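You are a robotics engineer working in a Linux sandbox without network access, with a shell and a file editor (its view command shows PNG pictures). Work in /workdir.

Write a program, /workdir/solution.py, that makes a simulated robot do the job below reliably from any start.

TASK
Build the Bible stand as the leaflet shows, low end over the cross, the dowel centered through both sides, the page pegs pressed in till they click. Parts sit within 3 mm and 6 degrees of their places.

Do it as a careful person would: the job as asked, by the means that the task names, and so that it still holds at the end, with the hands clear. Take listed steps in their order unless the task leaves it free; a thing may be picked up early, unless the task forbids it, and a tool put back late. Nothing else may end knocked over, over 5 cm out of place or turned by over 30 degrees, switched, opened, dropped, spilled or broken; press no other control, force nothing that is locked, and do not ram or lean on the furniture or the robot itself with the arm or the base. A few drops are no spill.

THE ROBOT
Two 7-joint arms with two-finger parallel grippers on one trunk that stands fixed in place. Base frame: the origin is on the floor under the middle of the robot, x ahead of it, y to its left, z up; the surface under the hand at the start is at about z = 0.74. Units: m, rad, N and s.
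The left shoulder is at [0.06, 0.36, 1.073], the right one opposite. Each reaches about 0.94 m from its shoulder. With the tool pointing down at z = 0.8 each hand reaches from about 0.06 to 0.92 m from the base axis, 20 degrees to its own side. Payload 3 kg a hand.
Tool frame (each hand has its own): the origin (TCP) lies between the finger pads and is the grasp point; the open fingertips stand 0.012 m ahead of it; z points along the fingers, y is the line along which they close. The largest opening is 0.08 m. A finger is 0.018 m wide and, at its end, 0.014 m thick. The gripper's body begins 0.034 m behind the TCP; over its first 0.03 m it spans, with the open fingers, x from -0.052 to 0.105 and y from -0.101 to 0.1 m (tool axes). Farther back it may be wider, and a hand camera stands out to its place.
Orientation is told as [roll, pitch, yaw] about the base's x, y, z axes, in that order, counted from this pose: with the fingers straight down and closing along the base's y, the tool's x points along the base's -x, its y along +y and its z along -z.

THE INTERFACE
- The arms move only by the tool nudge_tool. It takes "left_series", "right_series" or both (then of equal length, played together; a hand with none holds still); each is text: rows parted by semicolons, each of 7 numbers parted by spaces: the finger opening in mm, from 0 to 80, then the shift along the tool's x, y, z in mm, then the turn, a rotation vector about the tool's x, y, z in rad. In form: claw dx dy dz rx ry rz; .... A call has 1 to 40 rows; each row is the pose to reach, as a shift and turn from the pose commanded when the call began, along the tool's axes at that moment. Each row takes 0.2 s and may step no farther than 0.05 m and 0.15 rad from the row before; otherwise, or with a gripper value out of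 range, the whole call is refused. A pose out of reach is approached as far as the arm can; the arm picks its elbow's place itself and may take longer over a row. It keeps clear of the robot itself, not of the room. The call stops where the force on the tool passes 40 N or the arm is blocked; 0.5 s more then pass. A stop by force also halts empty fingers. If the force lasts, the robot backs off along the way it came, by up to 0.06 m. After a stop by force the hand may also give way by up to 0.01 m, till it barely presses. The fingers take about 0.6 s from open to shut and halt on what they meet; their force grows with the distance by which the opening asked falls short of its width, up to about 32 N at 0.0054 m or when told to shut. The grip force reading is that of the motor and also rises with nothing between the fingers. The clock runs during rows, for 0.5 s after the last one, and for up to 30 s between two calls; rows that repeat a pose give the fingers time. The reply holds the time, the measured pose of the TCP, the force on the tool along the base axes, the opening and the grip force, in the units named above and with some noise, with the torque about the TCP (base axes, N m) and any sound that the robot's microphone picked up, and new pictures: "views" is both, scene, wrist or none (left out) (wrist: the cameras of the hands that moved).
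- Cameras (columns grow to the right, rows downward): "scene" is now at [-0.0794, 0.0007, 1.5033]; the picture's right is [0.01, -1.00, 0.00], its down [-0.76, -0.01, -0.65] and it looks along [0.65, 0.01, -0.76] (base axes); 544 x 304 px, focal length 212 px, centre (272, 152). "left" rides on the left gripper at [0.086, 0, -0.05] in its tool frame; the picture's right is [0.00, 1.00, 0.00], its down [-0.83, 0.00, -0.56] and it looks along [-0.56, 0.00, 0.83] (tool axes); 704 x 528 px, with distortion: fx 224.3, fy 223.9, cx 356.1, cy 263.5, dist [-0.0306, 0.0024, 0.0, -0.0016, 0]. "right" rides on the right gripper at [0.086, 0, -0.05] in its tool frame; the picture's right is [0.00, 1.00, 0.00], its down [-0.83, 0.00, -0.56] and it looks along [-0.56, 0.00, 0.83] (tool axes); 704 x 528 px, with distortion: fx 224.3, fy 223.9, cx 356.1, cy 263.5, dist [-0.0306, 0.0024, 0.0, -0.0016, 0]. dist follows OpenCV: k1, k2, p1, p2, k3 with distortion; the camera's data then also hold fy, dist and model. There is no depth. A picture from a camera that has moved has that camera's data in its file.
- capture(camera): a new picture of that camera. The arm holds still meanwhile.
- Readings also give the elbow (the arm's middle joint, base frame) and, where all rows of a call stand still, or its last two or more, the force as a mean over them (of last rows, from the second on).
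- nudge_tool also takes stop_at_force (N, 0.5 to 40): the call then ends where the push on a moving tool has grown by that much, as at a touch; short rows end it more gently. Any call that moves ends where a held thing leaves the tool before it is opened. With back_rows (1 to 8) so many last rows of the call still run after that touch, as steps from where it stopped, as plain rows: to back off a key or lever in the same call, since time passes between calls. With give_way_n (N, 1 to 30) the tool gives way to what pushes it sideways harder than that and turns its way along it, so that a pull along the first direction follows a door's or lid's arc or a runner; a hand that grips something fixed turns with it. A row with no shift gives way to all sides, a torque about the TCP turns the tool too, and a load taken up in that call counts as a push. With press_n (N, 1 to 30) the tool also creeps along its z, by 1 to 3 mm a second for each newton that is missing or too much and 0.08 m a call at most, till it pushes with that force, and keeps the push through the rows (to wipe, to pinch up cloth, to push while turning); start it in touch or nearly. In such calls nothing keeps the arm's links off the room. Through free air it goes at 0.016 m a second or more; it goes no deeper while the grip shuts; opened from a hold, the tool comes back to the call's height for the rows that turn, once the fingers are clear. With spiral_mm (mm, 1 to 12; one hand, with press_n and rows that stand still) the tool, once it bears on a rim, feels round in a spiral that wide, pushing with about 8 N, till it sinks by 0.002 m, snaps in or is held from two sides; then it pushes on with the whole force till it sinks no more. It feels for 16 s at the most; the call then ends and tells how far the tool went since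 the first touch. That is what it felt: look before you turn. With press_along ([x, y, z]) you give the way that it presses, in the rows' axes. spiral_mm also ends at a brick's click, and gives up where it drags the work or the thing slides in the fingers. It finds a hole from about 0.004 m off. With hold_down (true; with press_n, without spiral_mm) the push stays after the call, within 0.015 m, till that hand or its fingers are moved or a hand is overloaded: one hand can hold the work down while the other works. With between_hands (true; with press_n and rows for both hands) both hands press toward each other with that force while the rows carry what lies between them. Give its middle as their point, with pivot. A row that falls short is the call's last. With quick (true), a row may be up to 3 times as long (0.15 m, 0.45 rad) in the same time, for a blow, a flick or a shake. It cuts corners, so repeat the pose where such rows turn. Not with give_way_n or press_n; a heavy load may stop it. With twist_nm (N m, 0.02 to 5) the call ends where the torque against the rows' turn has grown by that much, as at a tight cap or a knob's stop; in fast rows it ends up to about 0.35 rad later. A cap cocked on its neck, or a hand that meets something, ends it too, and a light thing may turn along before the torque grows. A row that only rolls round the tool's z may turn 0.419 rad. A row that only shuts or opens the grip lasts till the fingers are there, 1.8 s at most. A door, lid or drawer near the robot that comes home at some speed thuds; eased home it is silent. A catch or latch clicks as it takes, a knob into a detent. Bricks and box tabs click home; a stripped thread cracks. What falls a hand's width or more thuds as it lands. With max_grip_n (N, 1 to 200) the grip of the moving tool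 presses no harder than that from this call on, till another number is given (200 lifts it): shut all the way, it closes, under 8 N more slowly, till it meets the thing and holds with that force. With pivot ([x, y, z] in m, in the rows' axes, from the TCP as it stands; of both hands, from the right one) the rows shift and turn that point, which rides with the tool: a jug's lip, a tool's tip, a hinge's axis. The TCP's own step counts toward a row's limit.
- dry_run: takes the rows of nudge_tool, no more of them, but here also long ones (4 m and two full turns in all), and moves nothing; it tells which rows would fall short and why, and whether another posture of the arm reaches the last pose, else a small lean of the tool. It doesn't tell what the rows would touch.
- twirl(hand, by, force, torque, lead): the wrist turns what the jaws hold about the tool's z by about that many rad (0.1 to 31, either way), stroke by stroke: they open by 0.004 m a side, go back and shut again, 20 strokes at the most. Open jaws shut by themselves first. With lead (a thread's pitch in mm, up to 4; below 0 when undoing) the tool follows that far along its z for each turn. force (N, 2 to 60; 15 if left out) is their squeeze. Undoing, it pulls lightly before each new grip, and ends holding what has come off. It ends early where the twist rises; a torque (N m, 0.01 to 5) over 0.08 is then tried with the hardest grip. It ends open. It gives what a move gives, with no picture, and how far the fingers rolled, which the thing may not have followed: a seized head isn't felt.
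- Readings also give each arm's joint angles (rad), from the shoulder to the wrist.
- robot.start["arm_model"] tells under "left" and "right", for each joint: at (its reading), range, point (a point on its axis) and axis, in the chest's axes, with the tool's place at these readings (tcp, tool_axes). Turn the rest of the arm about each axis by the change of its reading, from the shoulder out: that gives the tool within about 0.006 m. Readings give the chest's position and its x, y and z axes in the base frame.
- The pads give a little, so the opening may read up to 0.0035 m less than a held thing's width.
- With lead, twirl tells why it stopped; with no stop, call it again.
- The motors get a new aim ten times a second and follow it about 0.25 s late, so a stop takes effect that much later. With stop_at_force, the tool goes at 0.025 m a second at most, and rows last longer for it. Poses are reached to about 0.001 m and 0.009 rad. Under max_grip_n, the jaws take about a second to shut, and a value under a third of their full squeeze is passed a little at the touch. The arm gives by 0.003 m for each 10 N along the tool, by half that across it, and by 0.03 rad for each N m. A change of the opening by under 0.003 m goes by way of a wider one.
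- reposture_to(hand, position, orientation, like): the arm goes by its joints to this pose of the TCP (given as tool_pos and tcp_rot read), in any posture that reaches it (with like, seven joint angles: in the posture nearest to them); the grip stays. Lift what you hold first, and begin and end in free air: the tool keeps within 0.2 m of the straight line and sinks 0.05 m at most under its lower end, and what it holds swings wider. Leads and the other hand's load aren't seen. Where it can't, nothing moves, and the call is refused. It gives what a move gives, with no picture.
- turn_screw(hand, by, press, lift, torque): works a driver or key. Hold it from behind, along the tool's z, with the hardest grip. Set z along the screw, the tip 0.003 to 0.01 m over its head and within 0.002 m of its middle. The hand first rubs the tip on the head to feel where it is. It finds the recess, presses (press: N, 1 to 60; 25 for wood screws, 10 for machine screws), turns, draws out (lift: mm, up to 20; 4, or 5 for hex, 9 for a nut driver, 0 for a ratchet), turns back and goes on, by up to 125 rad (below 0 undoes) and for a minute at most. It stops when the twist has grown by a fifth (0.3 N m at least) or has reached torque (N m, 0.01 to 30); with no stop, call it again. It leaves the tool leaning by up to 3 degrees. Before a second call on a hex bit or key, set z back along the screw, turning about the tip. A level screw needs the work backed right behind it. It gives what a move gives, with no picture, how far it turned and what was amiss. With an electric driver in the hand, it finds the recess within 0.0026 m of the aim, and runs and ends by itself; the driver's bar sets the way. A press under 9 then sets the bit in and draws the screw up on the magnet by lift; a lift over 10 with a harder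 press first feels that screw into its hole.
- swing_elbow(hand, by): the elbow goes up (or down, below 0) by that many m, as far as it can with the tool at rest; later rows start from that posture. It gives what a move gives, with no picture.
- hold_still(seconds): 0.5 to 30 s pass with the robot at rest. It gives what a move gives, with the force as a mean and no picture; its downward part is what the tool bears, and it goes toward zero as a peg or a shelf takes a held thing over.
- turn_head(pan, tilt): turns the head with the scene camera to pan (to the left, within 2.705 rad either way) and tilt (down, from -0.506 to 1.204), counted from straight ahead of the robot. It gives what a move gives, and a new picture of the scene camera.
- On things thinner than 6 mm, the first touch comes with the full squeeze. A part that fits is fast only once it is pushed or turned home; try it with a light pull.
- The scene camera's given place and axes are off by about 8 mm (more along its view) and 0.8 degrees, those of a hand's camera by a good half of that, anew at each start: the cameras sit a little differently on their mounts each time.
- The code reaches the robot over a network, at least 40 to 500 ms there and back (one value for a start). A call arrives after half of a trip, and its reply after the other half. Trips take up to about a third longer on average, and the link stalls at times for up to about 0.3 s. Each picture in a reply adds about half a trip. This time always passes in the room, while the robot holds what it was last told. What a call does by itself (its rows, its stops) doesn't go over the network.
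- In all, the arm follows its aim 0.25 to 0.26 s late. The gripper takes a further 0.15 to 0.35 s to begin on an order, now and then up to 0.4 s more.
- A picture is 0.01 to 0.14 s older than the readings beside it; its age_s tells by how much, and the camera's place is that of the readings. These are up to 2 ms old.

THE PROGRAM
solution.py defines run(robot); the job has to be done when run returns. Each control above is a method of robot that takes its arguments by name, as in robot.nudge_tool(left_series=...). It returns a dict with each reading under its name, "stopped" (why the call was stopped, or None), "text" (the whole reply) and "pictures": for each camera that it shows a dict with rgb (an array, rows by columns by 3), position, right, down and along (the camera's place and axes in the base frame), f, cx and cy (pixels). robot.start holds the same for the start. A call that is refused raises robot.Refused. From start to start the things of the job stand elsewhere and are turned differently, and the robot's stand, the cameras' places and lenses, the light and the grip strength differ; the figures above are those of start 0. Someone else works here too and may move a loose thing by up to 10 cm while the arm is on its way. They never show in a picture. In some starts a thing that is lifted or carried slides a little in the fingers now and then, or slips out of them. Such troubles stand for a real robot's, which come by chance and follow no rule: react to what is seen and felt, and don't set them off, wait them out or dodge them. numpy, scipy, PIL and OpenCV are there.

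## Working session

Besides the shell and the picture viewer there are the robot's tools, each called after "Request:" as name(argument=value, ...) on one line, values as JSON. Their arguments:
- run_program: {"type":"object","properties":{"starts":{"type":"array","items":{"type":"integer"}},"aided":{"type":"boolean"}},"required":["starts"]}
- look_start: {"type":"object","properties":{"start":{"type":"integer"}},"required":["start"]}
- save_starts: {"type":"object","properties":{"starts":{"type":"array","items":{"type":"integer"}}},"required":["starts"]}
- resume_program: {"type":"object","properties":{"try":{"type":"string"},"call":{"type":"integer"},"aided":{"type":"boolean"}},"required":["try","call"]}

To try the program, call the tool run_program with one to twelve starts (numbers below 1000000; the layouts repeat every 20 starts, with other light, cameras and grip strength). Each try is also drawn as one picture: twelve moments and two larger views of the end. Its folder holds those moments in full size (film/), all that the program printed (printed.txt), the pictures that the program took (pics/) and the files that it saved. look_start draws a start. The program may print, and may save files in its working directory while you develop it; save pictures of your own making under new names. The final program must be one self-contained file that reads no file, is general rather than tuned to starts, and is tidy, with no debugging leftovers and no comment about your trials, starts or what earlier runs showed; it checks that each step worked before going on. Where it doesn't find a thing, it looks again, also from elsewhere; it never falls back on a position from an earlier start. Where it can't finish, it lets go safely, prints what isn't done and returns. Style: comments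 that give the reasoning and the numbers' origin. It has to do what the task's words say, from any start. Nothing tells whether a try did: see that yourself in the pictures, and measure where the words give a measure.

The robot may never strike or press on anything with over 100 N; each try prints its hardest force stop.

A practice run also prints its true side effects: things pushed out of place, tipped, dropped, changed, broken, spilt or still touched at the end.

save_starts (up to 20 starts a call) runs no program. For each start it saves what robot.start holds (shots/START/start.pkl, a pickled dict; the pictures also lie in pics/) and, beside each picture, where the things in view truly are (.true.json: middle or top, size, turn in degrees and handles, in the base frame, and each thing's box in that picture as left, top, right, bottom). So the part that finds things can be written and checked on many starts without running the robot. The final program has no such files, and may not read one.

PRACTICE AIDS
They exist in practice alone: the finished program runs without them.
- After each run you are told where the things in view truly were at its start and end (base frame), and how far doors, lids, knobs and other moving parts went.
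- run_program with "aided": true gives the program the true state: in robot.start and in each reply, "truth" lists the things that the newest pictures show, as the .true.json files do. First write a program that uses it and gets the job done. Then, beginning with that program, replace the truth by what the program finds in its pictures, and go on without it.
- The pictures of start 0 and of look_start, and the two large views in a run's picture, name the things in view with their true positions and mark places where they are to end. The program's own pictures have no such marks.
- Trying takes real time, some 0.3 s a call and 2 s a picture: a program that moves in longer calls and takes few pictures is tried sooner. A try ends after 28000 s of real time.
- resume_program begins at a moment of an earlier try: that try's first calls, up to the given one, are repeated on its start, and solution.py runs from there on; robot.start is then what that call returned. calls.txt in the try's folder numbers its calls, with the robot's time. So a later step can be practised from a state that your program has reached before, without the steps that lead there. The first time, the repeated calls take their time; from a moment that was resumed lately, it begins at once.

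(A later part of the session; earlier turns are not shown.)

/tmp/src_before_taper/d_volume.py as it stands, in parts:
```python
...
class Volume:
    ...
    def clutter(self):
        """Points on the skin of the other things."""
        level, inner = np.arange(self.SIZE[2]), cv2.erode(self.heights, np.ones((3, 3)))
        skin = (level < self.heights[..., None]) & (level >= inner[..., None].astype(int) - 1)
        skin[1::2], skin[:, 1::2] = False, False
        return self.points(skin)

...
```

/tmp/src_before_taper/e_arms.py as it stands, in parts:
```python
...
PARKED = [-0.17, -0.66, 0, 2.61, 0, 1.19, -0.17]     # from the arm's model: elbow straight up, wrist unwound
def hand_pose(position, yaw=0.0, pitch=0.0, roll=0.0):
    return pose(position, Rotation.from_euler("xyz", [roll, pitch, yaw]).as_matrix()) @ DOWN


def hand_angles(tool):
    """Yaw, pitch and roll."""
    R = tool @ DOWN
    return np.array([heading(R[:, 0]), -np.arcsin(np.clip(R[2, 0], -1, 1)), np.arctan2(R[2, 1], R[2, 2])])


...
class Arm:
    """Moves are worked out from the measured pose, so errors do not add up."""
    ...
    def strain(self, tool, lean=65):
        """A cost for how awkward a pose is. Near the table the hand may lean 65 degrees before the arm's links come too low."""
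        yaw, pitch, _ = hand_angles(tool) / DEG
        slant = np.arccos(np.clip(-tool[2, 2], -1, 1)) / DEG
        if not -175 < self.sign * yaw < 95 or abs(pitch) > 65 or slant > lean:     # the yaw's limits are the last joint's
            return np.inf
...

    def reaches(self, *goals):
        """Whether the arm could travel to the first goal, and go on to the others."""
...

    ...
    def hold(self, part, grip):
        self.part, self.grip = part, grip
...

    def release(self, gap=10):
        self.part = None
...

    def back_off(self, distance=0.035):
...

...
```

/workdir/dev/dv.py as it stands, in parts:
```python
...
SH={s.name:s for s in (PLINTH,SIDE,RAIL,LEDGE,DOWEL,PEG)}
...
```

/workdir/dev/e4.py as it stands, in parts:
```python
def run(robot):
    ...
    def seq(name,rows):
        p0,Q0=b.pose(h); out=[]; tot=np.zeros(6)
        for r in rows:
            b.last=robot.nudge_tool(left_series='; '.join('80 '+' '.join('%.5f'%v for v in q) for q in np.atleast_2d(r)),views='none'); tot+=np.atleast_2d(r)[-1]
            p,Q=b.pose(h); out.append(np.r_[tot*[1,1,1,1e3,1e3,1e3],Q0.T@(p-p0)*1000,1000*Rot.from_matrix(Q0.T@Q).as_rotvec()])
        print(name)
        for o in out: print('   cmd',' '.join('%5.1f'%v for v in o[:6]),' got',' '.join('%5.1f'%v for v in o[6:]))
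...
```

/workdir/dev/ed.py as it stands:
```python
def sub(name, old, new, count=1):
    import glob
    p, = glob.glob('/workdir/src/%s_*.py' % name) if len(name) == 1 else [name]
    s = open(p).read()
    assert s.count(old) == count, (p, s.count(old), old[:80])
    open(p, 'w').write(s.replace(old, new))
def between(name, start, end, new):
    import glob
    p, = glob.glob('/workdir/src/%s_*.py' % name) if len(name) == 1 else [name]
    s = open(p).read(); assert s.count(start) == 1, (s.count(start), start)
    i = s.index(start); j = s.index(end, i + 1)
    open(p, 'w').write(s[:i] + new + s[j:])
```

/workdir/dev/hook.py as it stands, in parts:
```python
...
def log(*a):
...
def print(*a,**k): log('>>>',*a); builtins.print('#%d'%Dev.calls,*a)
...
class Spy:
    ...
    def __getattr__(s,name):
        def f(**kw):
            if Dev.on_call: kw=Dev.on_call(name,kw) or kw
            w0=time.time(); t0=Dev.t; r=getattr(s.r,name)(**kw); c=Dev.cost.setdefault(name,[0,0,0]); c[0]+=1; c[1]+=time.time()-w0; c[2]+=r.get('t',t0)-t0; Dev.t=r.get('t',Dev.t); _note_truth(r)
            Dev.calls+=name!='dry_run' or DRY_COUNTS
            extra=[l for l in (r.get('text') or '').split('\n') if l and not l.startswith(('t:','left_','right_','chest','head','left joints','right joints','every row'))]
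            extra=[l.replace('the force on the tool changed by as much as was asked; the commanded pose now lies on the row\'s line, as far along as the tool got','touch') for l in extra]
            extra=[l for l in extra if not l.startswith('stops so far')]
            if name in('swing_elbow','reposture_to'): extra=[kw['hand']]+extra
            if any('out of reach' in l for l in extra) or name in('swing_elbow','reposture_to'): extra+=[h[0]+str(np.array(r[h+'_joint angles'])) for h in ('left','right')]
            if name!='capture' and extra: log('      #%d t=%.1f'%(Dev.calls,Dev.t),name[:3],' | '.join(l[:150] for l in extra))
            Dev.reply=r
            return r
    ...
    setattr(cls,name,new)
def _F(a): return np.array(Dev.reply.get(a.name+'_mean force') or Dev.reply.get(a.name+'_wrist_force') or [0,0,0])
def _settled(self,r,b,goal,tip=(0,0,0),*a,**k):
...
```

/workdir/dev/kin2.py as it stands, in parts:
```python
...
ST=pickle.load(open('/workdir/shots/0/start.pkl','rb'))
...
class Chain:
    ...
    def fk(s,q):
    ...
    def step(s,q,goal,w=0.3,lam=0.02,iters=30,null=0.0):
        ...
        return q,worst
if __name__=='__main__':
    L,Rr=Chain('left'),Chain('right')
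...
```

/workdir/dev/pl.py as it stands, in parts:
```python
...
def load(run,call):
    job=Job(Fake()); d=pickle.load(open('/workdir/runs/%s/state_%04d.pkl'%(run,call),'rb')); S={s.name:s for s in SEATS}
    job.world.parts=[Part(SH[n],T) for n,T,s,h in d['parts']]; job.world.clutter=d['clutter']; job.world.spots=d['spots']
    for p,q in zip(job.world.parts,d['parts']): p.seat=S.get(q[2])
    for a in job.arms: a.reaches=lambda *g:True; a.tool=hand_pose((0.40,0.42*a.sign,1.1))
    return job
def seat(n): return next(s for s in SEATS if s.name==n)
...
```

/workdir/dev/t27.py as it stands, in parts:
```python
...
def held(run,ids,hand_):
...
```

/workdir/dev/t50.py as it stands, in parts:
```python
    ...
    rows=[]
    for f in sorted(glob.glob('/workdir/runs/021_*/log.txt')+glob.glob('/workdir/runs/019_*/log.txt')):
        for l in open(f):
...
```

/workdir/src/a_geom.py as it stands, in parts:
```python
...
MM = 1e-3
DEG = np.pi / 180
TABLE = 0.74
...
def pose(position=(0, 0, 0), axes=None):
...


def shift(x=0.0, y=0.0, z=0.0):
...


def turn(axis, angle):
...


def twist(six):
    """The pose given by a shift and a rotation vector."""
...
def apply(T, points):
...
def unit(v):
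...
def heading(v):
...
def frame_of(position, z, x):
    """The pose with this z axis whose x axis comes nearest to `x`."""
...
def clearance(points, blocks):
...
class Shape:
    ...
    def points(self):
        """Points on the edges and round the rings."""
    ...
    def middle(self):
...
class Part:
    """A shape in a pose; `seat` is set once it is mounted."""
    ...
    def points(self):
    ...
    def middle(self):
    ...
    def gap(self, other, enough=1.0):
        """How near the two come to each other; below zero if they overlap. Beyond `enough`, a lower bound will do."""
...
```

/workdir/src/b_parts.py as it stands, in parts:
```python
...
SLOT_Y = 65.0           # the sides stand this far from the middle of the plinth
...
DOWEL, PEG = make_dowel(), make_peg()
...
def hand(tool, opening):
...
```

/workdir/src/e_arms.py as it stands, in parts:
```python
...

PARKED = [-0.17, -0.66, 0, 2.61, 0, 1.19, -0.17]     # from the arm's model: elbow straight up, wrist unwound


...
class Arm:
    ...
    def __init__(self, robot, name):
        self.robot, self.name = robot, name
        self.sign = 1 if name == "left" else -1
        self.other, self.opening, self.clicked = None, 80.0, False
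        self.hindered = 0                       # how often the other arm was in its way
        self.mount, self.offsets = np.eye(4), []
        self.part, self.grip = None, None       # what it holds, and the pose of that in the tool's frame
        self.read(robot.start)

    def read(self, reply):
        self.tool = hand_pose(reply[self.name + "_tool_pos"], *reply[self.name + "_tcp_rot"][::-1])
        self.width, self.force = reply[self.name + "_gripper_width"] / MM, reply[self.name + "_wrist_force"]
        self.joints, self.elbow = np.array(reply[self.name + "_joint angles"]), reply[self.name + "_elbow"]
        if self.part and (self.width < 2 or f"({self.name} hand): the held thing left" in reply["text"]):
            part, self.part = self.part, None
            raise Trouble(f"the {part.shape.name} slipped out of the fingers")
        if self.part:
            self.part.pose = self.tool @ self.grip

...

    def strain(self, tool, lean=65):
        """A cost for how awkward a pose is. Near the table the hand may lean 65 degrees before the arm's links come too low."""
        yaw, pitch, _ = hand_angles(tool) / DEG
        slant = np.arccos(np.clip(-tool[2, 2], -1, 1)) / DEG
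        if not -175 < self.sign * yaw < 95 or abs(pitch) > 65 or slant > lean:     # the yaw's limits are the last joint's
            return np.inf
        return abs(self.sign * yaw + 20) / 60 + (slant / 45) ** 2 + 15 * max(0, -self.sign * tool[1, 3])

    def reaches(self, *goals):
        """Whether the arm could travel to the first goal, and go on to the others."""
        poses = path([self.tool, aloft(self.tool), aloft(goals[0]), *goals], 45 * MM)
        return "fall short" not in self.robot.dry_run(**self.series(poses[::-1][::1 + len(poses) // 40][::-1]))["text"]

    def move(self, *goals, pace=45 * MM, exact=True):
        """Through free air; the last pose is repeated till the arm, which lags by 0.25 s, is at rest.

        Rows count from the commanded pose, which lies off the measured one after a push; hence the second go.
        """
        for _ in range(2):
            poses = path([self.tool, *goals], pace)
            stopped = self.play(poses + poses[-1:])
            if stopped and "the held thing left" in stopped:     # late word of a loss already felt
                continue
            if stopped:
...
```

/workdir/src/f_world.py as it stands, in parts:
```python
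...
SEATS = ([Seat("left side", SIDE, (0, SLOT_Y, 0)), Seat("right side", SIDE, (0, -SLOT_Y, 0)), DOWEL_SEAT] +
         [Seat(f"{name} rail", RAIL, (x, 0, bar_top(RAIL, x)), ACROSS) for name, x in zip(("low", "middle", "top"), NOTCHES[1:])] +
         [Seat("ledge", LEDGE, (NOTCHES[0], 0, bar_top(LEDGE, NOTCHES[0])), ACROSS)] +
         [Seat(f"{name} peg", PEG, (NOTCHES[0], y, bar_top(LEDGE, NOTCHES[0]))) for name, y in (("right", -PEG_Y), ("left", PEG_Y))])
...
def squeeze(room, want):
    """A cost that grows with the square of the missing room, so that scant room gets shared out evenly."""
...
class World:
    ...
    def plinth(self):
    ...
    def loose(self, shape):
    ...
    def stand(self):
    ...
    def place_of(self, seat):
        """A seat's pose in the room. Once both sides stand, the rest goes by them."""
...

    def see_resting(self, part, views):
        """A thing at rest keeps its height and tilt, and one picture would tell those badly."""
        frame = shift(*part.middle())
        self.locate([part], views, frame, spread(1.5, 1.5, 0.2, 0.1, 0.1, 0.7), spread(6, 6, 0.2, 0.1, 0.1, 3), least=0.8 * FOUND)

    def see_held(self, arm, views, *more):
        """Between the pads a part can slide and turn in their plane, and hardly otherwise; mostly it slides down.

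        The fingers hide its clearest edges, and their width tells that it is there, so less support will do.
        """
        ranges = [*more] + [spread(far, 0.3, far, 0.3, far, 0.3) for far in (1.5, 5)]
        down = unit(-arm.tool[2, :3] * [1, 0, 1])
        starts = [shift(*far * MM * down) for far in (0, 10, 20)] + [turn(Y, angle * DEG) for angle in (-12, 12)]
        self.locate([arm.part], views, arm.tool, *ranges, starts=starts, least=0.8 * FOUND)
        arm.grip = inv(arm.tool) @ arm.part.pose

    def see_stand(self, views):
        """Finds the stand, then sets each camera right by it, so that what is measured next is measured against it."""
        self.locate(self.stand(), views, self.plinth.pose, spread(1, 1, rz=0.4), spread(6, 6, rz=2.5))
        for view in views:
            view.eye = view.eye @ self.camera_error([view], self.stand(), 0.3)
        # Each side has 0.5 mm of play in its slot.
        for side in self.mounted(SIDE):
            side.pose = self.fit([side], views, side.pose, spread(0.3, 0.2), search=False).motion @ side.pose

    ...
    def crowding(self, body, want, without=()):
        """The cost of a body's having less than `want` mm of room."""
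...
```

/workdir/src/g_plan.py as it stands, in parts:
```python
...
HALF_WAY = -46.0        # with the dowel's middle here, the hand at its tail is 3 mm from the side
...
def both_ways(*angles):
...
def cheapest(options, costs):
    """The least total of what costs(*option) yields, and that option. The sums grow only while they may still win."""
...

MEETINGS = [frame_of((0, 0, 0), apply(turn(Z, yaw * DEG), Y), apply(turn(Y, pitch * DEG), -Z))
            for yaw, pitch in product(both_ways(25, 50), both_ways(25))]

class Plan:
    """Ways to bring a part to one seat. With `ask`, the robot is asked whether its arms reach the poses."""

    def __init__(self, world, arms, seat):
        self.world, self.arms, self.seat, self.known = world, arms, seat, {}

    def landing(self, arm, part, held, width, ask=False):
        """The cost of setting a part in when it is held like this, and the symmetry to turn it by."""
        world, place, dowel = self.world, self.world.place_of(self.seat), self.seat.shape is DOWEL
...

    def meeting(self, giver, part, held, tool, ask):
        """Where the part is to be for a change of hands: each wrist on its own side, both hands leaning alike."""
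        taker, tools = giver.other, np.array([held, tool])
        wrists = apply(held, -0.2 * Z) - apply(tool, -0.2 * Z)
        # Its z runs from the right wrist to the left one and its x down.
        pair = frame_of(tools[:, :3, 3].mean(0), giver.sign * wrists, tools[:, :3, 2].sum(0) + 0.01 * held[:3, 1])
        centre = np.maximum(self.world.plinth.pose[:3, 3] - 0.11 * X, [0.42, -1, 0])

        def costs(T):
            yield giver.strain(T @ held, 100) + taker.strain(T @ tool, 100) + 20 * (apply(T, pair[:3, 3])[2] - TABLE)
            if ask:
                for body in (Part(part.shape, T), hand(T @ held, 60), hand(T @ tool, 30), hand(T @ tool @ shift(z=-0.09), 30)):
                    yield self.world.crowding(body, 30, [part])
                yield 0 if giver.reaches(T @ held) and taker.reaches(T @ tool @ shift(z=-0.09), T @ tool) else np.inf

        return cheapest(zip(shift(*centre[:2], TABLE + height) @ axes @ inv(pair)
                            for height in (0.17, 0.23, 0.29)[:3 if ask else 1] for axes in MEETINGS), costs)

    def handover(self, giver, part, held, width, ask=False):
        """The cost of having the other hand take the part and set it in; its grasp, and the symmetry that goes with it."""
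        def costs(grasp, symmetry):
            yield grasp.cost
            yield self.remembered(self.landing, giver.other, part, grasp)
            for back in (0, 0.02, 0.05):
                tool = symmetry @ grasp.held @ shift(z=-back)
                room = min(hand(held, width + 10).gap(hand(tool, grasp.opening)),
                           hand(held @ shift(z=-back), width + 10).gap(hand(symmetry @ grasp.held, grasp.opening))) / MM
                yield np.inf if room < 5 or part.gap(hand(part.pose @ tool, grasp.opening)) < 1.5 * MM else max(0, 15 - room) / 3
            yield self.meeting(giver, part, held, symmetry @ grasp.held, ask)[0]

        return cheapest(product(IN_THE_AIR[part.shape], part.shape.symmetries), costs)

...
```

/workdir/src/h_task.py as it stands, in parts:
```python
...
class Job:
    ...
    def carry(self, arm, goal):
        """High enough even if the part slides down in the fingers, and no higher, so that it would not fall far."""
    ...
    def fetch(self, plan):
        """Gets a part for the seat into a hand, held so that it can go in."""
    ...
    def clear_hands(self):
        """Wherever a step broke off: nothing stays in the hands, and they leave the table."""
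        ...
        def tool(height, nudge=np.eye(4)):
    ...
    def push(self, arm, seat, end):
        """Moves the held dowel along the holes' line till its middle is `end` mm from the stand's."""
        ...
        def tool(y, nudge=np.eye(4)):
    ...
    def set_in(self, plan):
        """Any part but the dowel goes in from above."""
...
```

```bash
cd /workdir/dev; cat > fake.py <<'EOF'
"""Kinematics-only stand-in for the robot, to test the planner on many states."""
from pl import *
from kin2 import Chain
def segdist(a,b,c,d):
    s=np.linspace(0,1,8)[:,None]; P=a+(b-a)*s; u=d-c
    t=np.clip((P-c)@u/(u@u),0,1)[:,None]; return np.linalg.norm(P-c-t*u,axis=1).min()
class Sim:
    class Refused(Exception): pass
    def __init__(s):
        s.ch={h:Chain(h) for h in ('left','right')}; s.q={h:np.array(PARKED,float) for h in s.ch}; s.w={h:80. for h in s.ch}; s.hold={h:0 for h in s.ch}
        s.dry=0; s.rep=0; s.short=0; s.low=9; s.notes=[]; s.far=0
        s.start=dict(ST); s.start.update(s.reply())
    def caps(s,h,q):
        T,P,A=s.ch[h].fk(q); fl=apply(T,-0.207*Z)
        return [(P[0],P[3],.075),(P[3],P[4],.065),(P[4],fl,.055),(fl,apply(T,-0.11*Z),.05)],T
    def meets(s,h,q):
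        o='left' if h=='right' else 'right'; A,T=s.caps(h,q); B,U=s.caps(o,s.q[o])
        A2=A+[(apply(T,[0,-.08,-.07]),apply(T,[0,.08,-.07]),.03)]; B2=B+[(apply(U,[0,-.08,-.07]),apply(U,[0,.08,-.07]),.03)]
        return any(segdist(a,b,c,d)<r+k+0.015 for i,(a,b,r) in enumerate(A2) for j,(c,d,k) in enumerate(B2) if i<4 or j<4)
    def reply(s,text=''):
        r=dict(text=text,stopped=None,t=0)
        for h in s.ch:
            T,P,A=s.ch[h].fk(s.q[h])
            r.update({h+'_tool_pos':T[:3,3],h+'_tcp_rot':hand_angles(T)[::-1],h+'_gripper_width':s.w[h]*MM,h+'_wrist_force':np.zeros(3),h+'_joint angles':s.q[h].copy(),h+'_elbow':P[3]})
        return r
    def rows(s,kw):
        h='left' if 'left_series' in kw else 'right'; T=s.ch[h].fk(s.q[h])[0]
        R=np.array([r.split() for r in kw[h+'_series'].split(';')],float)
        return h,R[:,0],[T@twist(r[1:]*[MM,MM,MM,1,1,1]) for r in R]
    def run(s,h,poses,real):
        q=s.q[h]; last=None
        for g in poses:
            if last is not None and np.allclose(g,last): continue
            last=g; q2,(d,a)=s.ch[h].step(q,g,iters=12)
            if s.meets(h,q2): return q,'the arm would meet the other arm'
            q=q2
            if real:
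                for a_,b_,r in s.caps(h,q)[0][1:3]:
                    s.low=min(s.low,b_[2]-r-TABLE)
                    if b_[2]<1.08: s.far=max(s.far,b_[0]+r)
            if d>0.005 or a>0.05: return q,'joint at its end %s'%np.round(q,2)
        return q,None
    def nudge_tool(s,**kw):
        h,w,poses=s.rows(kw); s.q[h],why=s.run(h,poses,True); s.w[h]=max(w[-1],s.hold[h] if w[-1]==0 else 0)
        if why: s.short+=1; s.notes.append(h+' '+why)
        return s.reply('out of reach '+why if why else '')
    def dry_run(s,**kw):
        h,w,poses=s.rows(kw); s.dry+=1
        if s.dry>400: raise SystemError('dry runs')
        why=s.run(h,poses,False)[1]; return s.reply('fall short '+why if why else '')
    def reposture_to(s,hand,position,orientation,like):
        g=hand_pose(position,*orientation[::-1]); q,(d,a)=s.ch[hand].step(np.array(like,float),g,iters=60); s.rep+=1
        if d>0.003 or s.meets(hand,q): raise s.Refused('reposture')
        s.q[hand]=q; return s.reply()
    def swing_elbow(s,hand,by):
        c=s.ch[hand]; q=s.q[hand]; g=c.fk(q)[0]
        for _ in range(40):
            T,P,A=c.fk(q); J=np.r_[np.cross(A,T[:3,3]-P).T,A.T]; n=np.linalg.svd(J)[2][-1]; up=(np.cross(A[:3],P[3]-P[:3])[:,2]@n[:3])
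            q2,(d,a)=c.step(np.clip(q+0.06*n*np.sign(up),c.lo,c.hi),g)
            if d>1e-3 or c.fk(q2)[1][3][2]<P[3][2]+2e-4 or s.meets(hand,q2): break
            q=q2
        s.q[hand]=q; return s.reply()
Arm.capture=lambda self:None
for n in ('see_resting','see_held','see_stand','locate'): setattr(World,n,lambda *a,**k:None)
Job.press=lambda *a:None
_grab=Job.grab
def grab(self,arm,part,grasp):
    self.robot.hold[arm.name]=grasp.width; T=part.pose@grasp.tool; self.trace.append('%s %s %s %s'%(arm.name[0],(T[:3,3]*1e3).round(),np.degrees(hand_angles(T)).round(),arm.joints.round(1))); _grab(self,arm,part,grasp)
Job.grab=grab
def scene(run,call,done):
    """The first survey of a run, with the first `done` seats filled."""
    job=Job(Sim()); job.trace=[]; d=pickle.load(open('/workdir/runs/%s/state_%04d.pkl'%(run,call),'rb')); w=job.world
    w.parts=[Part(SH[n],T) for n,T,s,h in d['parts']]; w.clutter=d['clutter']; w.spots=d['spots']
    for s in SEATS[:done]:
        p=min(w.loose(s.shape),key=lambda p:np.linalg.norm(p.middle()-w.plinth.middle())); p.pose=w.place_of(s); p.seat=s
    return job
def firsts():
    out=[]
    for r in sorted(glob.glob('/workdir/runs/021_*')+glob.glob('/workdir/runs/019_*')):
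        c=[int(l.split('call ')[1].split(',')[0]) for l in open(r+'/log.txt') if l.startswith('== right side')]
        if c:
            d=pickle.load(open(r+'/state_%04d.pkl'%c[0],'rb'))
            if len(d['parts'])==10: out.append((r.split('/')[-1],c[0]))
    return out
def drop(job,part,rng,radius=0.07):
    """Lays the part flat somewhere between its place and the stand."""
    w=job.world; a,b=part.middle(),w.plinth.middle(); sh=part.shape
    for _ in range(500):
        at=a+(b-a)*rng.random()+rng.normal(size=3)*radius
        lay=turn(Y,np.pi/2) if sh.turned else turn(X,rng.choice([-1,1])*np.pi/2)
        part.pose=shift(*at[:2],TABLE)@turn(Z,rng.uniform(-np.pi,np.pi))@lay@shift(*-sh.middle)
        part.pose=shift(z=TABLE-part.points()[:,2].min())@part.pose
        near=w.clutter[np.linalg.norm(w.clutter-part.middle(),axis=1)<0.2]
        if part.points()[:,0].min()>0.29 and all(part.gap(o)>0.002 for o in w.parts if o is not part) and clearance(apply(inv(part.pose),near),sh.blocks)>0.002 and part.points()[:,0].max()<0.71: return True
def attempt(job,s,part,rounds=5):
    w=job.world; w.candidates=lambda shape:[part]; job.seat=s
    for k in range(rounds):
        try:
            plan=Plan(w,job.arms,s)
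            if s.shape is DOWEL:
                job.fetch(plan); arm=job.right; job.carry(arm,w.place_of(s)@shift(z=(-SLOT_Y-110)*MM)@inv(arm.grip)); job.push(arm,s,HALF_WAY); arm.release(); arm.back_off()
            else: job.set_in(plan)
            job.clear_hands(); return k+1
        except (Trouble,Sim.Refused) as e:
            job.trace.append('!'+str(e))
            try: job.clear_hands()
            except (Trouble,Sim.Refused) as e: job.trace.append('!!'+str(e))
        except SystemError as e: job.trace.append('!'+str(e)); return 0
    return 0
_draw=Arm.slide
def slide(self,v,pace,force,**k):
    if pace==2*MM and force==2 and self.opening==0 and not self.part: _draw(self,v*5/6,pace,force); return True
    return _draw(self,v,max(pace,4*MM),force,**k)
Arm.slide=slide
_do=Job.draw_out
def draw_out(self,plan,part,limit):
    old=plan.drawing; box=[]
    plan.drawing=lambda p:(box.append(old(p)),box[-1])[1]
    try: _do(self,plan,part,limit)
    except Trouble as e:
        if 'drawn' in str(e): part.pose=shift(*box[-1][1][2])@part.pose
        raise
Job.draw_out=draw_out
if __name__=='__main__':
    names=sys.argv[1].split(','); F=firsts()
    for i in range(int(sys.argv[2]),int(sys.argv[3])):
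        rng=np.random.default_rng(i); s=seat(names[i%len(names)].replace('_',' ')); run,call=F[rng.integers(len(F))]
        job=scene(run,call,SEATS.index(s)); part=job.world.loose(s.shape)[0]
        if not drop(job,part,rng): continue
        at=part.middle(); t=time.time(); k=attempt(job,s,part); r=job.robot
        print('%3d %-11s %-11s at %s rounds %d dry %d rep %d short %d low %.3f far %.2f %.0fs'%(i,run,s.name,(at[:2]*1e3).round(),k,r.dry,r.rep,r.short,r.low,r.far,time.time()-t),flush=True)
        if k!=1 or r.short or len(sys.argv)>4:
            for l in job.trace+r.notes[:4]: print('        ',l)
EOF
(timeout 500 python3 fake.py left_side,right_side 0 12 > /tmp/f1.txt 2>&1 &  timeout 500 python3 fake.py left_side,right_side 12 24 > /tmp/f2.txt 2>&1; wait); cat /tmp/f1.txt /tmp/f2.txt | cut -c1-170
```

```text
  0 021_start28 left side   at [ 552. -366.] rounds 3 dry 143 rep 2 short 0 low 0.086 far 0.64 19s
         !a side had to be drawn into the open
         r [ 419. -318.  752.] [174.   0.   0.] [ 0.5  0.2 -0.3  2.8  0.5  0.1 -3.3]
         l [397. -73. 918.] [-150.    1.   48.] [ 0.1  0.3  0.7  2.7 -0.  -0.6 -1.8]
         !the left hand does not get to the seat of the left side
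         l [ 373. -324.  805.] [-171.    1.   47.] [ 0.4  1.1  0.7  1.6 -2.1  0.  -0.3]
  1 019_start8  right side  at [ 528. -301.] rounds 1 dry 17 rep 2 short 3 low 0.155 far 0.60 3s
         r [ 536. -228.  752.] [56. -0.  0.] [ 0.2  0.4  0.1  2.4 -0.1  0.3 -0.6]
         l [515. -46. 918.] [ -5.   1. -48.] [ 0.4  0.3  0.2  2.2  1.3  0.7 -0.5]
         right joint at its end [-2.63  0.27  2.86  2.52 -2.86 -0.44  1.28]
         right joint at its end [-2.67  0.27  2.86  2.51 -2.86 -0.46  1.33]
         right joint at its end [-2.71  0.27  2.86  2.51 -2.86 -0.48  1.38]
  2 021_start28 left side   at [ 540. -305.] rounds 2 dry 17 rep 1 short 0 low 0.155 far 0.62 7s
         !a side had to be drawn into the open
         r [ 406. -359.  752.] [-29.  -0.   0.] [-0.4  0.2  0.2  2.8 -0.5  0.1  0.9]
         l [505. -22. 918.] [ 20.   1. -48.] [ 0.5  0.2  0.2  2.3  1.8  0.4 -0.6]
  3 021_start26 right side  at [ 591. -350.] rounds 1 dry 28 rep 2 short 0 low 0.155 far 0.69 5s
  4 021_start24 left side   at [ 394. -280.] rounds 0 dry 64 rep 0 short 0 low 0.162 far 0.47 13s
         !a side had to be drawn into the open
         !a side had to be drawn into the open
         !a side had to be drawn into the open
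         !a side had to be drawn into the open
         !a side had to be drawn into the open
  5 021_start23 right side  at [ 556. -305.] rounds 1 dry 16 rep 2 short 0 low 0.155 far 0.68 2s
  6 019_start8  left side   at [ 394. -331.] rounds 1 dry 16 rep 1 short 0 low 0.155 far 0.62 2s
  7 021_start34 right side  at [ 454. -254.] rounds 1 dry 16 rep 1 short 0 low 0.155 far 0.58 3s
  8 021_start24 left side   at [ 497. -223.] rounds 2 dry 17 rep 2 short 0 low 0.155 far 0.63 4s
         !a side had to be drawn into the open
         r [ 369. -156.  752.] [-75.  -0.   0.] [ 0.4  0.2  0.1  2.8 -0.3  0.1  2.1]
         l [529. 114. 918.] [ 20.   1. -48.] [ 0.4  0.   0.   2.5  1.6  0.6 -0.7]
  9 019_start19 right side  at [ 599. -233.] rounds 0 dry 401 rep 0 short 0 low 0.154 far 0.67 24s
         !a side had to be drawn into the open
         l [ 569. -142.  752.] [-84.  -0.   0.] [ 0.5  0.9  0.4  1.5 -0.4  0.8 -0.5]
         !dry runs
 10 021_start25 left side   at [ 487. -340.] rounds 1 dry 17 rep 1 short 0 low 0.159 far 0.67 6s
 11 019_start13 right side  at [ 515. -310.] rounds 2 dry 18 rep 1 short 0 low 0.155 far 0.55 6s
         !a side had to be drawn into the open
         r [ 490. -325.  752.] [9. 0. 0.] [-0.   0.3  0.1  2.6 -0.1  0.2  0. ]
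         l [379.  20. 924.] [-168.    1.   51.] [ 2.1 -1.  -1.8  2.6 -2.2  0.1 -0.8]
 12 021_start22 left side   at [ 568. -181.] rounds 0 dry 0 rep 0 short 0 low 9.000 far 0.00 8s
         !there is no room to take a side
         !there is no room to take a side
         !there is no room to take a side
         !there is no room to take a side
         !there is no room to take a side
 13 021_start30 right side  at [ 573. -343.] rounds 1 dry 16 rep 2 short 3 low 0.155 far 0.70 4s
         r [ 642. -317.  752.] [-7. -0.  0.] [-0.1  0.6  0.1  2.1 -0.1  0.5  0.3]
         l [582.   4. 918.] [ -5.   1. -48.] [ 0.3  0.4  0.2  2.1  1.2  0.8 -0.5]
         right joint at its end [-0.55 -0.26  0.78  2.36 -2.86 -0.58  1.72]
         right joint at its end [-0.59 -0.28  0.79  2.38 -2.86 -0.58  1.79]
         right joint at its end [-0.63 -0.31  0.81  2.39 -2.86 -0.58  1.85]
 14 019_start13 left side   at [ 373. -296.] rounds 2 dry 18 rep 3 short 3 low 0.154 far 0.55 7s
         !a side had to be drawn into the open
         r [ 325. -196.  752.] [65. -0.  0.] [ 0.4  0.2  0.   3.  -0.2  0.  -0.4]
         l [480.  15. 918.] [ -5.   1. -48.] [ 0.4  0.1  0.1  2.4  1.3  0.8 -0.6]
         right joint at its end [-0.26 -0.38  0.56  2.5  -2.86 -0.58  1.78]
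         right joint at its end [-0.32 -0.39  0.59  2.51 -2.86 -0.58  1.84]
         right joint at its end [-0.38 -0.4   0.62  2.51 -2.86 -0.58  1.89]
 15 021_start34 right side  at [ 468. -213.] rounds 1 dry 16 rep 2 short 0 low 0.155 far 0.57 3s
 16 021_start20 left side   at [ 400. -136.] rounds 1 dry 16 rep 2 short 0 low 0.155 far 0.68 5s
Traceback (most recent call last):
  File "/workdir/dev/fake.py", line 102, in attempt
    else: job.set_in(plan)
          ~~~~~~~~~~^^^^^^
  File "/workdir/src/h_task.py", line 353, in set_in
    world, seat, arm = self.world, plan.seat, self.fetch(plan)
                                              ~~~~~~~~~~^^^^^^
  File "/workdir/src/h_task.py", line 208, in fetch
    raise Trouble(f"the {arm.name} hand does not get to the seat of the {plan.seat.name}")
dv.Trouble: the left hand does not get to the seat of the right side

During handling of the above exception, another exception occurred:

Traceback (most recent call last):
  File "/workdir/dev/fake.py", line 130, in <module>
    at=part.middle(); t=time.time(); k=attempt(job,s,part); r=job.robot
                                       ~~~~~~~^^^^^^^^^^^^
  File "/workdir/dev/fake.py", line 106, in attempt
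    try: job.clear_hands()
         ~~~~~~~~~~~~~~~^^
  File "/workdir/src/h_task.py", line 226, in clear_hands
    self.put_down(arm)
    ~~~~~~~~~~~~~^^^^^
  File "/workdir/src/h_task.py", line 214, in put_down
    self.carry(arm, shift(z=0.05) @ Plan(self.world, self.arms, self.seat).laying(arm))
                                    ~~~~~~~~~~~~~~~~~~~~~~~~~~~~~~~~~~~~~~~~~~~~~^^^^^
  File "/workdir/src/g_plan.py", line 235, in laying
    best = [cheapest(zip(shift(*spot) @ turn(Z, yaw * DEG) @ inv(foot) for spot in world.spots), costs) for yaw in range(-180, 180, 40)]
            ~~~~~~~~^^^^^^^^^^^^^^^^^^^^^^^^^^^^^^^^^^^^^^^^^^^^^^^^^^^^^^^^^^^^^^^^^^^^^^^^^^^^^^^^^^^
  File "/workdir/src/g_plan.py", line 113, in cheapest
    more = next(rest, None)
  File "/workdir/src/g_plan.py", line 233, in costs
    yield 0 if arm.reaches(tool) else np.inf
               ~~~~~~~~~~~^^^^^^
  File "/workdir/src/e_arms.py", line 99, in reaches
    return "fall short" not in self.robot.dry_run(**self.series(poses[::-1][::1 + len(poses) // 40][::-1]))["text"]
                               ~~~~~~~~~~~~~~~~~~^^^^^^^^^^^^^^^^^^^^^^^^^^^^^^^^^^^^^^^^^^^^^^^^^^^^^^^^^^
  File "/workdir/dev/fake.py", line 49, in dry_run
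    if s.dry>400: raise SystemError('dry runs')
                  ^^^^^^^^^^^^^^^^^^^^^^^^^^^^^
SystemError: dry runs
```

```bash
cd /workdir/dev; cat > e.py <<'EOF'
from ed import *
sub('e','''        self.part, self.grip = None, None       # what it holds, and the pose of that in the tool's frame
''','''        self.part, self.grip = None, None       # what it holds, and the pose of that in the tool's frame
        self.shoulder = robot.start["chest position"] + np.dot(robot.start["arm_model"][name]["point"][0], robot.start["chest axes"])
''')
between('e','    def strain(self','    def reaches(','''    def strain(self, tool, lean=65):
        """A cost for how awkward a pose is. Near the table the hand may lean 65 degrees before the arm's links come too low."""
        yaw, pitch, _ = hand_angles(tool) / DEG
        slant = np.arccos(np.clip(-tool[2, 2], -1, 1)) / DEG
        reach = apply(tool, -WRIST * Z) - self.shoulder
        # The last joint turns from -209 to 119 degrees, and the arm is 0.8 m long.
        spin = self.sign * (yaw - heading(reach) / DEG)
        if not -200 < spin < 112 or abs(yaw) > 176 or abs(pitch) > 65 or slant > lean or not 0.25 < np.linalg.norm(reach) < 0.77:
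            return np.inf
        return abs(self.sign * yaw + 20) / 60 + (slant / 45) ** 2 + 15 * max(0, -self.sign * tool[1, 3])

    def bend(self, tool):
        """The wrist's angle for a pose, with the elbow up. Near zero, the arm may flip into a posture that it is stuck in."""
        z, flange = tool[:3, 2], apply(tool, -WRIST * Z) - self.shoulder
        forearm = flange
        for _ in range(3):
            wrist = flange - WRIST_OFFSET * unit(forearm - (forearm @ z) * z)
            far, line = np.linalg.norm(wrist), unit(wrist)
            dip = FOREARM_KINK + np.arccos(np.clip((far ** 2 + FOREARM ** 2 - UPPER_ARM ** 2) / (2 * far * FOREARM), -1, 1))
            forearm = line * np.cos(dip) - unit(Z - line[2] * line) * np.sin(dip)
        return np.arccos(forearm @ z)

''')
sub('e','''PARKED = [-0.17, -0.66, 0, 2.61, 0, 1.19, -0.17]     # from the arm's model: elbow straight up, wrist unwound
''','''# From the arm's model. The wrist lies behind the TCP and off the tool's axis.
UPPER_ARM, FOREARM, FOREARM_KINK, WRIST, WRIST_OFFSET = 0.327, 0.393, 12 * DEG, 0.207, 0.088
PARKED = [-0.17, -0.66, 0, 2.61, 0, 1.19, -0.17]     # elbow straight up, wrist unwound
''')
between('g','MEETINGS = [','class Plan:','''# Ways to turn two hands that hold one part. Pointing back toward the robot bends their wrists.
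MEETINGS = [turn(Z, yaw * DEG) @ turn(Y, pitch * DEG) @ turn(X, roll * DEG) @ frame_of((0, 0, 0), Y, -Z)
            for yaw, pitch, roll in product(both_ways(25, 50), (20, 40), both_ways(20))]


''')
between('g','    def meeting(self','    def handover(','''    def meeting(self, giver, part, held, tool, ask):
        """Where the part is to be for a change of hands: before the stand, each wrist on its own side and well bent."""
        taker, tools = giver.other, np.array([held, tool])
        wrists = apply(held, -WRIST * Z) - apply(tool, -WRIST * Z)
        # Its z runs from the right wrist to the left one and its x down.
        pair = frame_of(tools[:, :3, 3].mean(0), giver.sign * wrists, tools[:, :3, 2].sum(0) + 0.01 * held[:3, 1])
        x, y, _ = self.world.plinth.pose[:3, 3]

        def costs(T):
            yield giver.strain(T @ held, 100) + taker.strain(T @ tool, 100) + 20 * (apply(T, pair[:3, 3])[2] - TABLE)
            for arm, there in ((taker, T @ tool @ shift(z=-0.09)), (taker, T @ tool), (giver, T @ held)):
                yield squeeze(20 * (arm.bend(there) - 0.7), 8) / 4
            if ask:
                for body in (Part(part.shape, T), hand(T @ held, 60), hand(T @ tool, 30), hand(T @ tool @ shift(z=-0.09), 30)):
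                    yield self.world.crowding(body, 30, [part])
                yield 0 if giver.reaches(T @ held) else np.inf

        return cheapest(zip(shift(max(x - 0.11, 0.42), y / 2, TABLE + height) @ axes @ inv(pair)
                            for height in (0.19, 0.24, 0.29)[:3 if ask else 1] for axes in MEETINGS), costs)

''')
EOF
python3 e.py; sed -i 's/            except (Trouble,Sim.Refused) as e: job.trace.append(.!!.+str(e))/            except (Trouble,Sim.Refused,SystemError) as e: job.trace.append("!!"+str(e))/' fake.py
cat > f2.sh <<'EOF'
#!/bin/bash
# f2.sh names from to
cd /workdir/dev; export OMP_NUM_THREADS=1 OPENBLAS_NUM_THREADS=1; m=$(( ($2+$3)/2 ))
(timeout 560 python3 fake.py $1 $2 $m > /tmp/f1.txt 2>&1 &  timeout 560 python3 fake.py $1 $m $3 > /tmp/f2.txt 2>&1; wait); cat /tmp/f1.txt /tmp/f2.txt | cut -c1-170
EOF
chmod +x f2.sh; ./f2.sh left_side,right_side 0 30
```

```text
  0 021_start28 left side   at [ 552. -366.] rounds 2 dry 10 rep 2 short 0 low 0.155 far 0.67 5s
         !a side had to be drawn into the open
         r [ 419. -318.  752.] [174.   0.   0.] [ 0.5  0.2 -0.3  2.8  0.5  0.1 -3.3]
         l [407. -19. 965.] [-176.  -24.   36.] [ 2.1 -0.3 -1.5  2.4  0.7  0.7 -2.9]
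  1 019_start8  right side  at [ 528. -301.] rounds 1 dry 9 rep 2 short 0 low 0.155 far 0.65 2s
  2 021_start28 left side   at [ 540. -305.] rounds 2 dry 10 rep 1 short 0 low 0.155 far 0.69 6s
         !a side had to be drawn into the open
         r [ 406. -359.  752.] [-29.  -0.   0.] [-0.4  0.2  0.2  2.8 -0.5  0.1  0.9]
         l [509. -16. 904.] [  1.  38. -32.] [0.2 0.5 0.3 1.9 0.7 1.2 0.3]
  3 021_start26 right side  at [ 591. -350.] rounds 1 dry 9 rep 1 short 0 low 0.155 far 0.70 2s
  4 021_start24 left side   at [ 394. -280.] rounds 0 dry 26 rep 0 short 0 low 0.162 far 0.47 8s
         !a side had to be drawn into the open
         !a side had to be drawn into the open
         !a side had to be drawn into the open
         !a side had to be drawn into the open
         !a side had to be drawn into the open
  5 021_start23 right side  at [ 556. -305.] rounds 2 dry 157 rep 3 short 0 low 0.155 far 0.69 10s
         r [ 622. -273.  752.] [54.  0.  0.] [ 0.1  0.6  0.1  2.1 -0.1  0.5 -0.7]
         l [409. -23. 965.] [-176.  -24.   36.] [ 2.2 -0.2 -1.6  2.4  0.8  0.8 -2.9]
         !the left hand does not get to the seat of the right side
         l [ 564. -185.  837.] [-156.  -24.   36.] [ 0.4  0.7  0.4  1.7  0.9  0.5 -2.7]
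  6 019_start8  left side   at [ 394. -331.] rounds 1 dry 9 rep 1 short 0 low 0.155 far 0.69 2s
  7 021_start34 right side  at [ 454. -254.] rounds 1 dry 9 rep 2 short 0 low 0.155 far 0.61 2s
  8 021_start24 left side   at [ 497. -223.] rounds 2 dry 10 rep 3 short 0 low 0.155 far 0.63 4s
         !a side had to be drawn into the open
         r [ 369. -156.  752.] [-75.  -0.   0.] [ 0.4  0.2  0.1  2.8 -0.3  0.1  2.1]
         l [525.  75. 909.] [ 20.  27. -60.] [ 0.2  0.2  0.1  2.4  1.6  1.  -0.4]
  9 019_start19 right side  at [ 599. -233.] rounds 2 dry 11 rep 0 short 0 low 0.155 far 0.67 7s
         !a side had to be drawn into the open
         r [ 569. -142.  752.] [96.  0.  0.] [ 0.3  0.5  0.1  2.2 -0.1  0.4 -1.2]
         l [426.  50. 965.] [-176.  -24.   36.] [ 1.9 -0.4 -1.4  2.5  0.5  0.8 -2.8]
 10 021_start25 left side   at [ 487. -340.] rounds 1 dry 10 rep 1 short 0 low 0.159 far 0.67 6s
 11 019_start13 right side  at [ 515. -310.] rounds 2 dry 11 rep 2 short 0 low 0.155 far 0.61 5s
         !a side had to be drawn into the open
         r [ 490. -325.  752.] [9. 0. 0.] [-0.   0.3  0.1  2.6 -0.1  0.2  0. ]
         l [371.  12. 965.] [-176.  -24.   36.] [ 1.9 -0.5 -1.3  2.6  0.4  0.6 -2.7]
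 12 021_start22 left side   at [ 568. -181.] rounds 0 dry 0 rep 0 short 0 low 9.000 far 0.00 6s
         !there is no room to take a side
         !there is no room to take a side
         !there is no room to take a side
         !there is no room to take a side
         !there is no room to take a side
 13 021_start30 right side  at [ 573. -343.] rounds 1 dry 9 rep 2 short 3 low 0.155 far 0.70 2s
         r [ 642. -317.  752.] [-7. -0.  0.] [-0.1  0.6  0.1  2.1 -0.1  0.5  0.3]
         l [583.   1. 931.] [ -5.  13. -23.] [0.2 0.4 0.3 1.8 0.4 1.  0.2]
         right joint at its end [-2.68  0.35  2.86  2.51 -2.86 -0.32  1.54]
         right joint at its end [-2.72  0.34  2.86  2.5  -2.86 -0.35  1.57]
         right joint at its end [-2.75  0.34  2.86  2.49 -2.86 -0.37  1.6 ]
 14 019_start13 left side   at [ 373. -296.] rounds 2 dry 11 rep 2 short 0 low 0.154 far 0.61 6s
         !a side had to be drawn into the open
         r [ 325. -196.  752.] [65. -0.  0.] [ 0.4  0.2  0.   3.  -0.2  0.  -0.4]
         l [476.  15. 959.] [ -5.  27. -60.] [ 0.2  0.2  0.1  2.3  1.3  1.2 -0.3]
 15 021_start34 right side  at [ 468. -213.] rounds 1 dry 9 rep 2 short 0 low 0.155 far 0.65 2s
 16 021_start20 left side   at [ 400. -136.] rounds 1 dry 9 rep 1 short 0 low 0.155 far 0.72 2s
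 17 021_start25 right side  at [ 423. -341.] rounds 1 dry 11 rep 2 short 0 low 0.154 far 0.62 2s
 18 021_start30 left side   at [ 530. -299.] rounds 1 dry 9 rep 2 short 0 low 0.154 far 0.69 2s
 19 021_start21 right side  at [ 566. -150.] rounds 2 dry 10 rep 1 short 0 low 0.155 far 0.72 4s
         !a side had to be drawn into the open
         r [ 669. -153.  752.] [50.  0.  0.] [ 0.1  0.7  0.3  1.8 -0.3  0.6 -0.4]
         l [421.  10. 965.] [-176.  -24.   36.] [ 2.  -0.3 -1.5  2.4  0.7  0.8 -2.9]
 20 021_start30 left side   at [ 583. -309.] rounds 1 dry 10 rep 1 short 3 low 0.140 far 0.64 8s
         r [ 514. -278.  755.] [128.  30.   0.] [ 0.1  0.4  0.1  2.5 -1.4  0.5 -0.6]
         l [562.  15. 926.] [16. 21. -6.] [0.1 0.5 0.4 1.8 0.2 1.1 0.7]
         right joint at its end [ 0.15 -0.3   0.18  2.41  2.86 -0.58 -3.65]
         right joint at its end [ 0.09 -0.29  0.21  2.42  2.86 -0.58 -3.6 ]
         right joint at its end [ 0.04 -0.29  0.24  2.43  2.86 -0.58 -3.55]
 21 019_start16 right side  at [ 470. -200.] rounds 1 dry 9 rep 2 short 0 low 0.154 far 0.66 3s
 22 021_start25 left side   at [ 583. -299.] rounds 0 dry 0 rep 0 short 0 low 9.000 far 0.00 3s
         !there is no room to take a side
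         !there is no room to take a side
         !there is no room to take a side
         !there is no room to take a side
         !there is no room to take a side
 23 019_start10 right side  at [ 568. -357.] rounds 0 dry 11 rep 1 short 0 low 0.151 far 0.62 19s
         !a side had to be drawn into the open
         r [ 479. -341.  752.] [62. -0.  0.] [ 0.1  0.3 -0.   2.6  0.1  0.2 -1.1]
         !the side cannot be set in as it is held
         !there is no room to take a side
         !there is no room to take a side
         !there is no room to take a side
 24 019_start18 left side   at [ 383. -379.] rounds 1 dry 9 rep 1 short 0 low 0.155 far 0.62 2s
 25 019_start9  right side  at [ 369. -211.] rounds 1 dry 9 rep 1 short 0 low 0.155 far 0.61 2s
 26 021_start28 left side   at [ 519. -349.] rounds 2 dry 10 rep 1 short 0 low 0.155 far 0.69 5s
         !a side had to be drawn into the open
         r [ 394. -311.  752.] [-69.  -0.   0.] [-0.3  0.2  0.3  2.9 -0.6  0.1  1.8]
         l [509. -16. 904.] [  1.  38. -32.] [0.2 0.5 0.3 1.9 0.7 1.2 0.3]
 27 019_start10 right side  at [ 583. -275.] rounds 2 dry 54 rep 2 short 0 low 0.006 far 0.70 11s
         r [ 647. -311.  752.] [-2.  0.  0.] [-0.   0.6  0.1  2.  -0.1  0.5  0.2]
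         l [483.  16. 943.] [-166.  -14.   74.] [ 2.1 -1.4 -1.9  2.6 -0.7 -0.2 -2.3]
         !the left hand does not get to the seat of the right side
         l [420.  35. 807.] [-80.  16.  51.] [-1.1 -0.6  2.1  2.5 -1.   0.4  0.6]
         r [508.  -6. 945.] [ 22. -63.  46.] [ 0.9  0.1 -0.4  2.5  2.1  0.9 -2.3]
 28 021_start23 left side   at [ 585. -433.] rounds 2 dry 12 rep 2 short 0 low 0.155 far 0.69 8s
         !a side had to be drawn into the open
         r [ 584. -388.  752.] [154.  -0.   0.] [ 0.2  0.5 -0.2  2.3  0.3  0.4 -2.9]
         l [512. -20. 904.] [  1.  38. -32.] [0.2 0.5 0.3 1.9 0.7 1.2 0.3]
 29 021_start34 right side  at [ 408. -235.] rounds 2 dry 11 rep 2 short 0 low 0.154 far 0.61 7s
         !a side had to be drawn into the open
         r [ 464. -269.  752.] [-25.   0.   0.] [-0.1  0.3  0.3  2.6 -0.4  0.2  1. ]
         l [371.  27. 965.] [-176.  -24.   36.] [ 1.8 -0.6 -1.3  2.6  0.4  0.6 -2.6]
```

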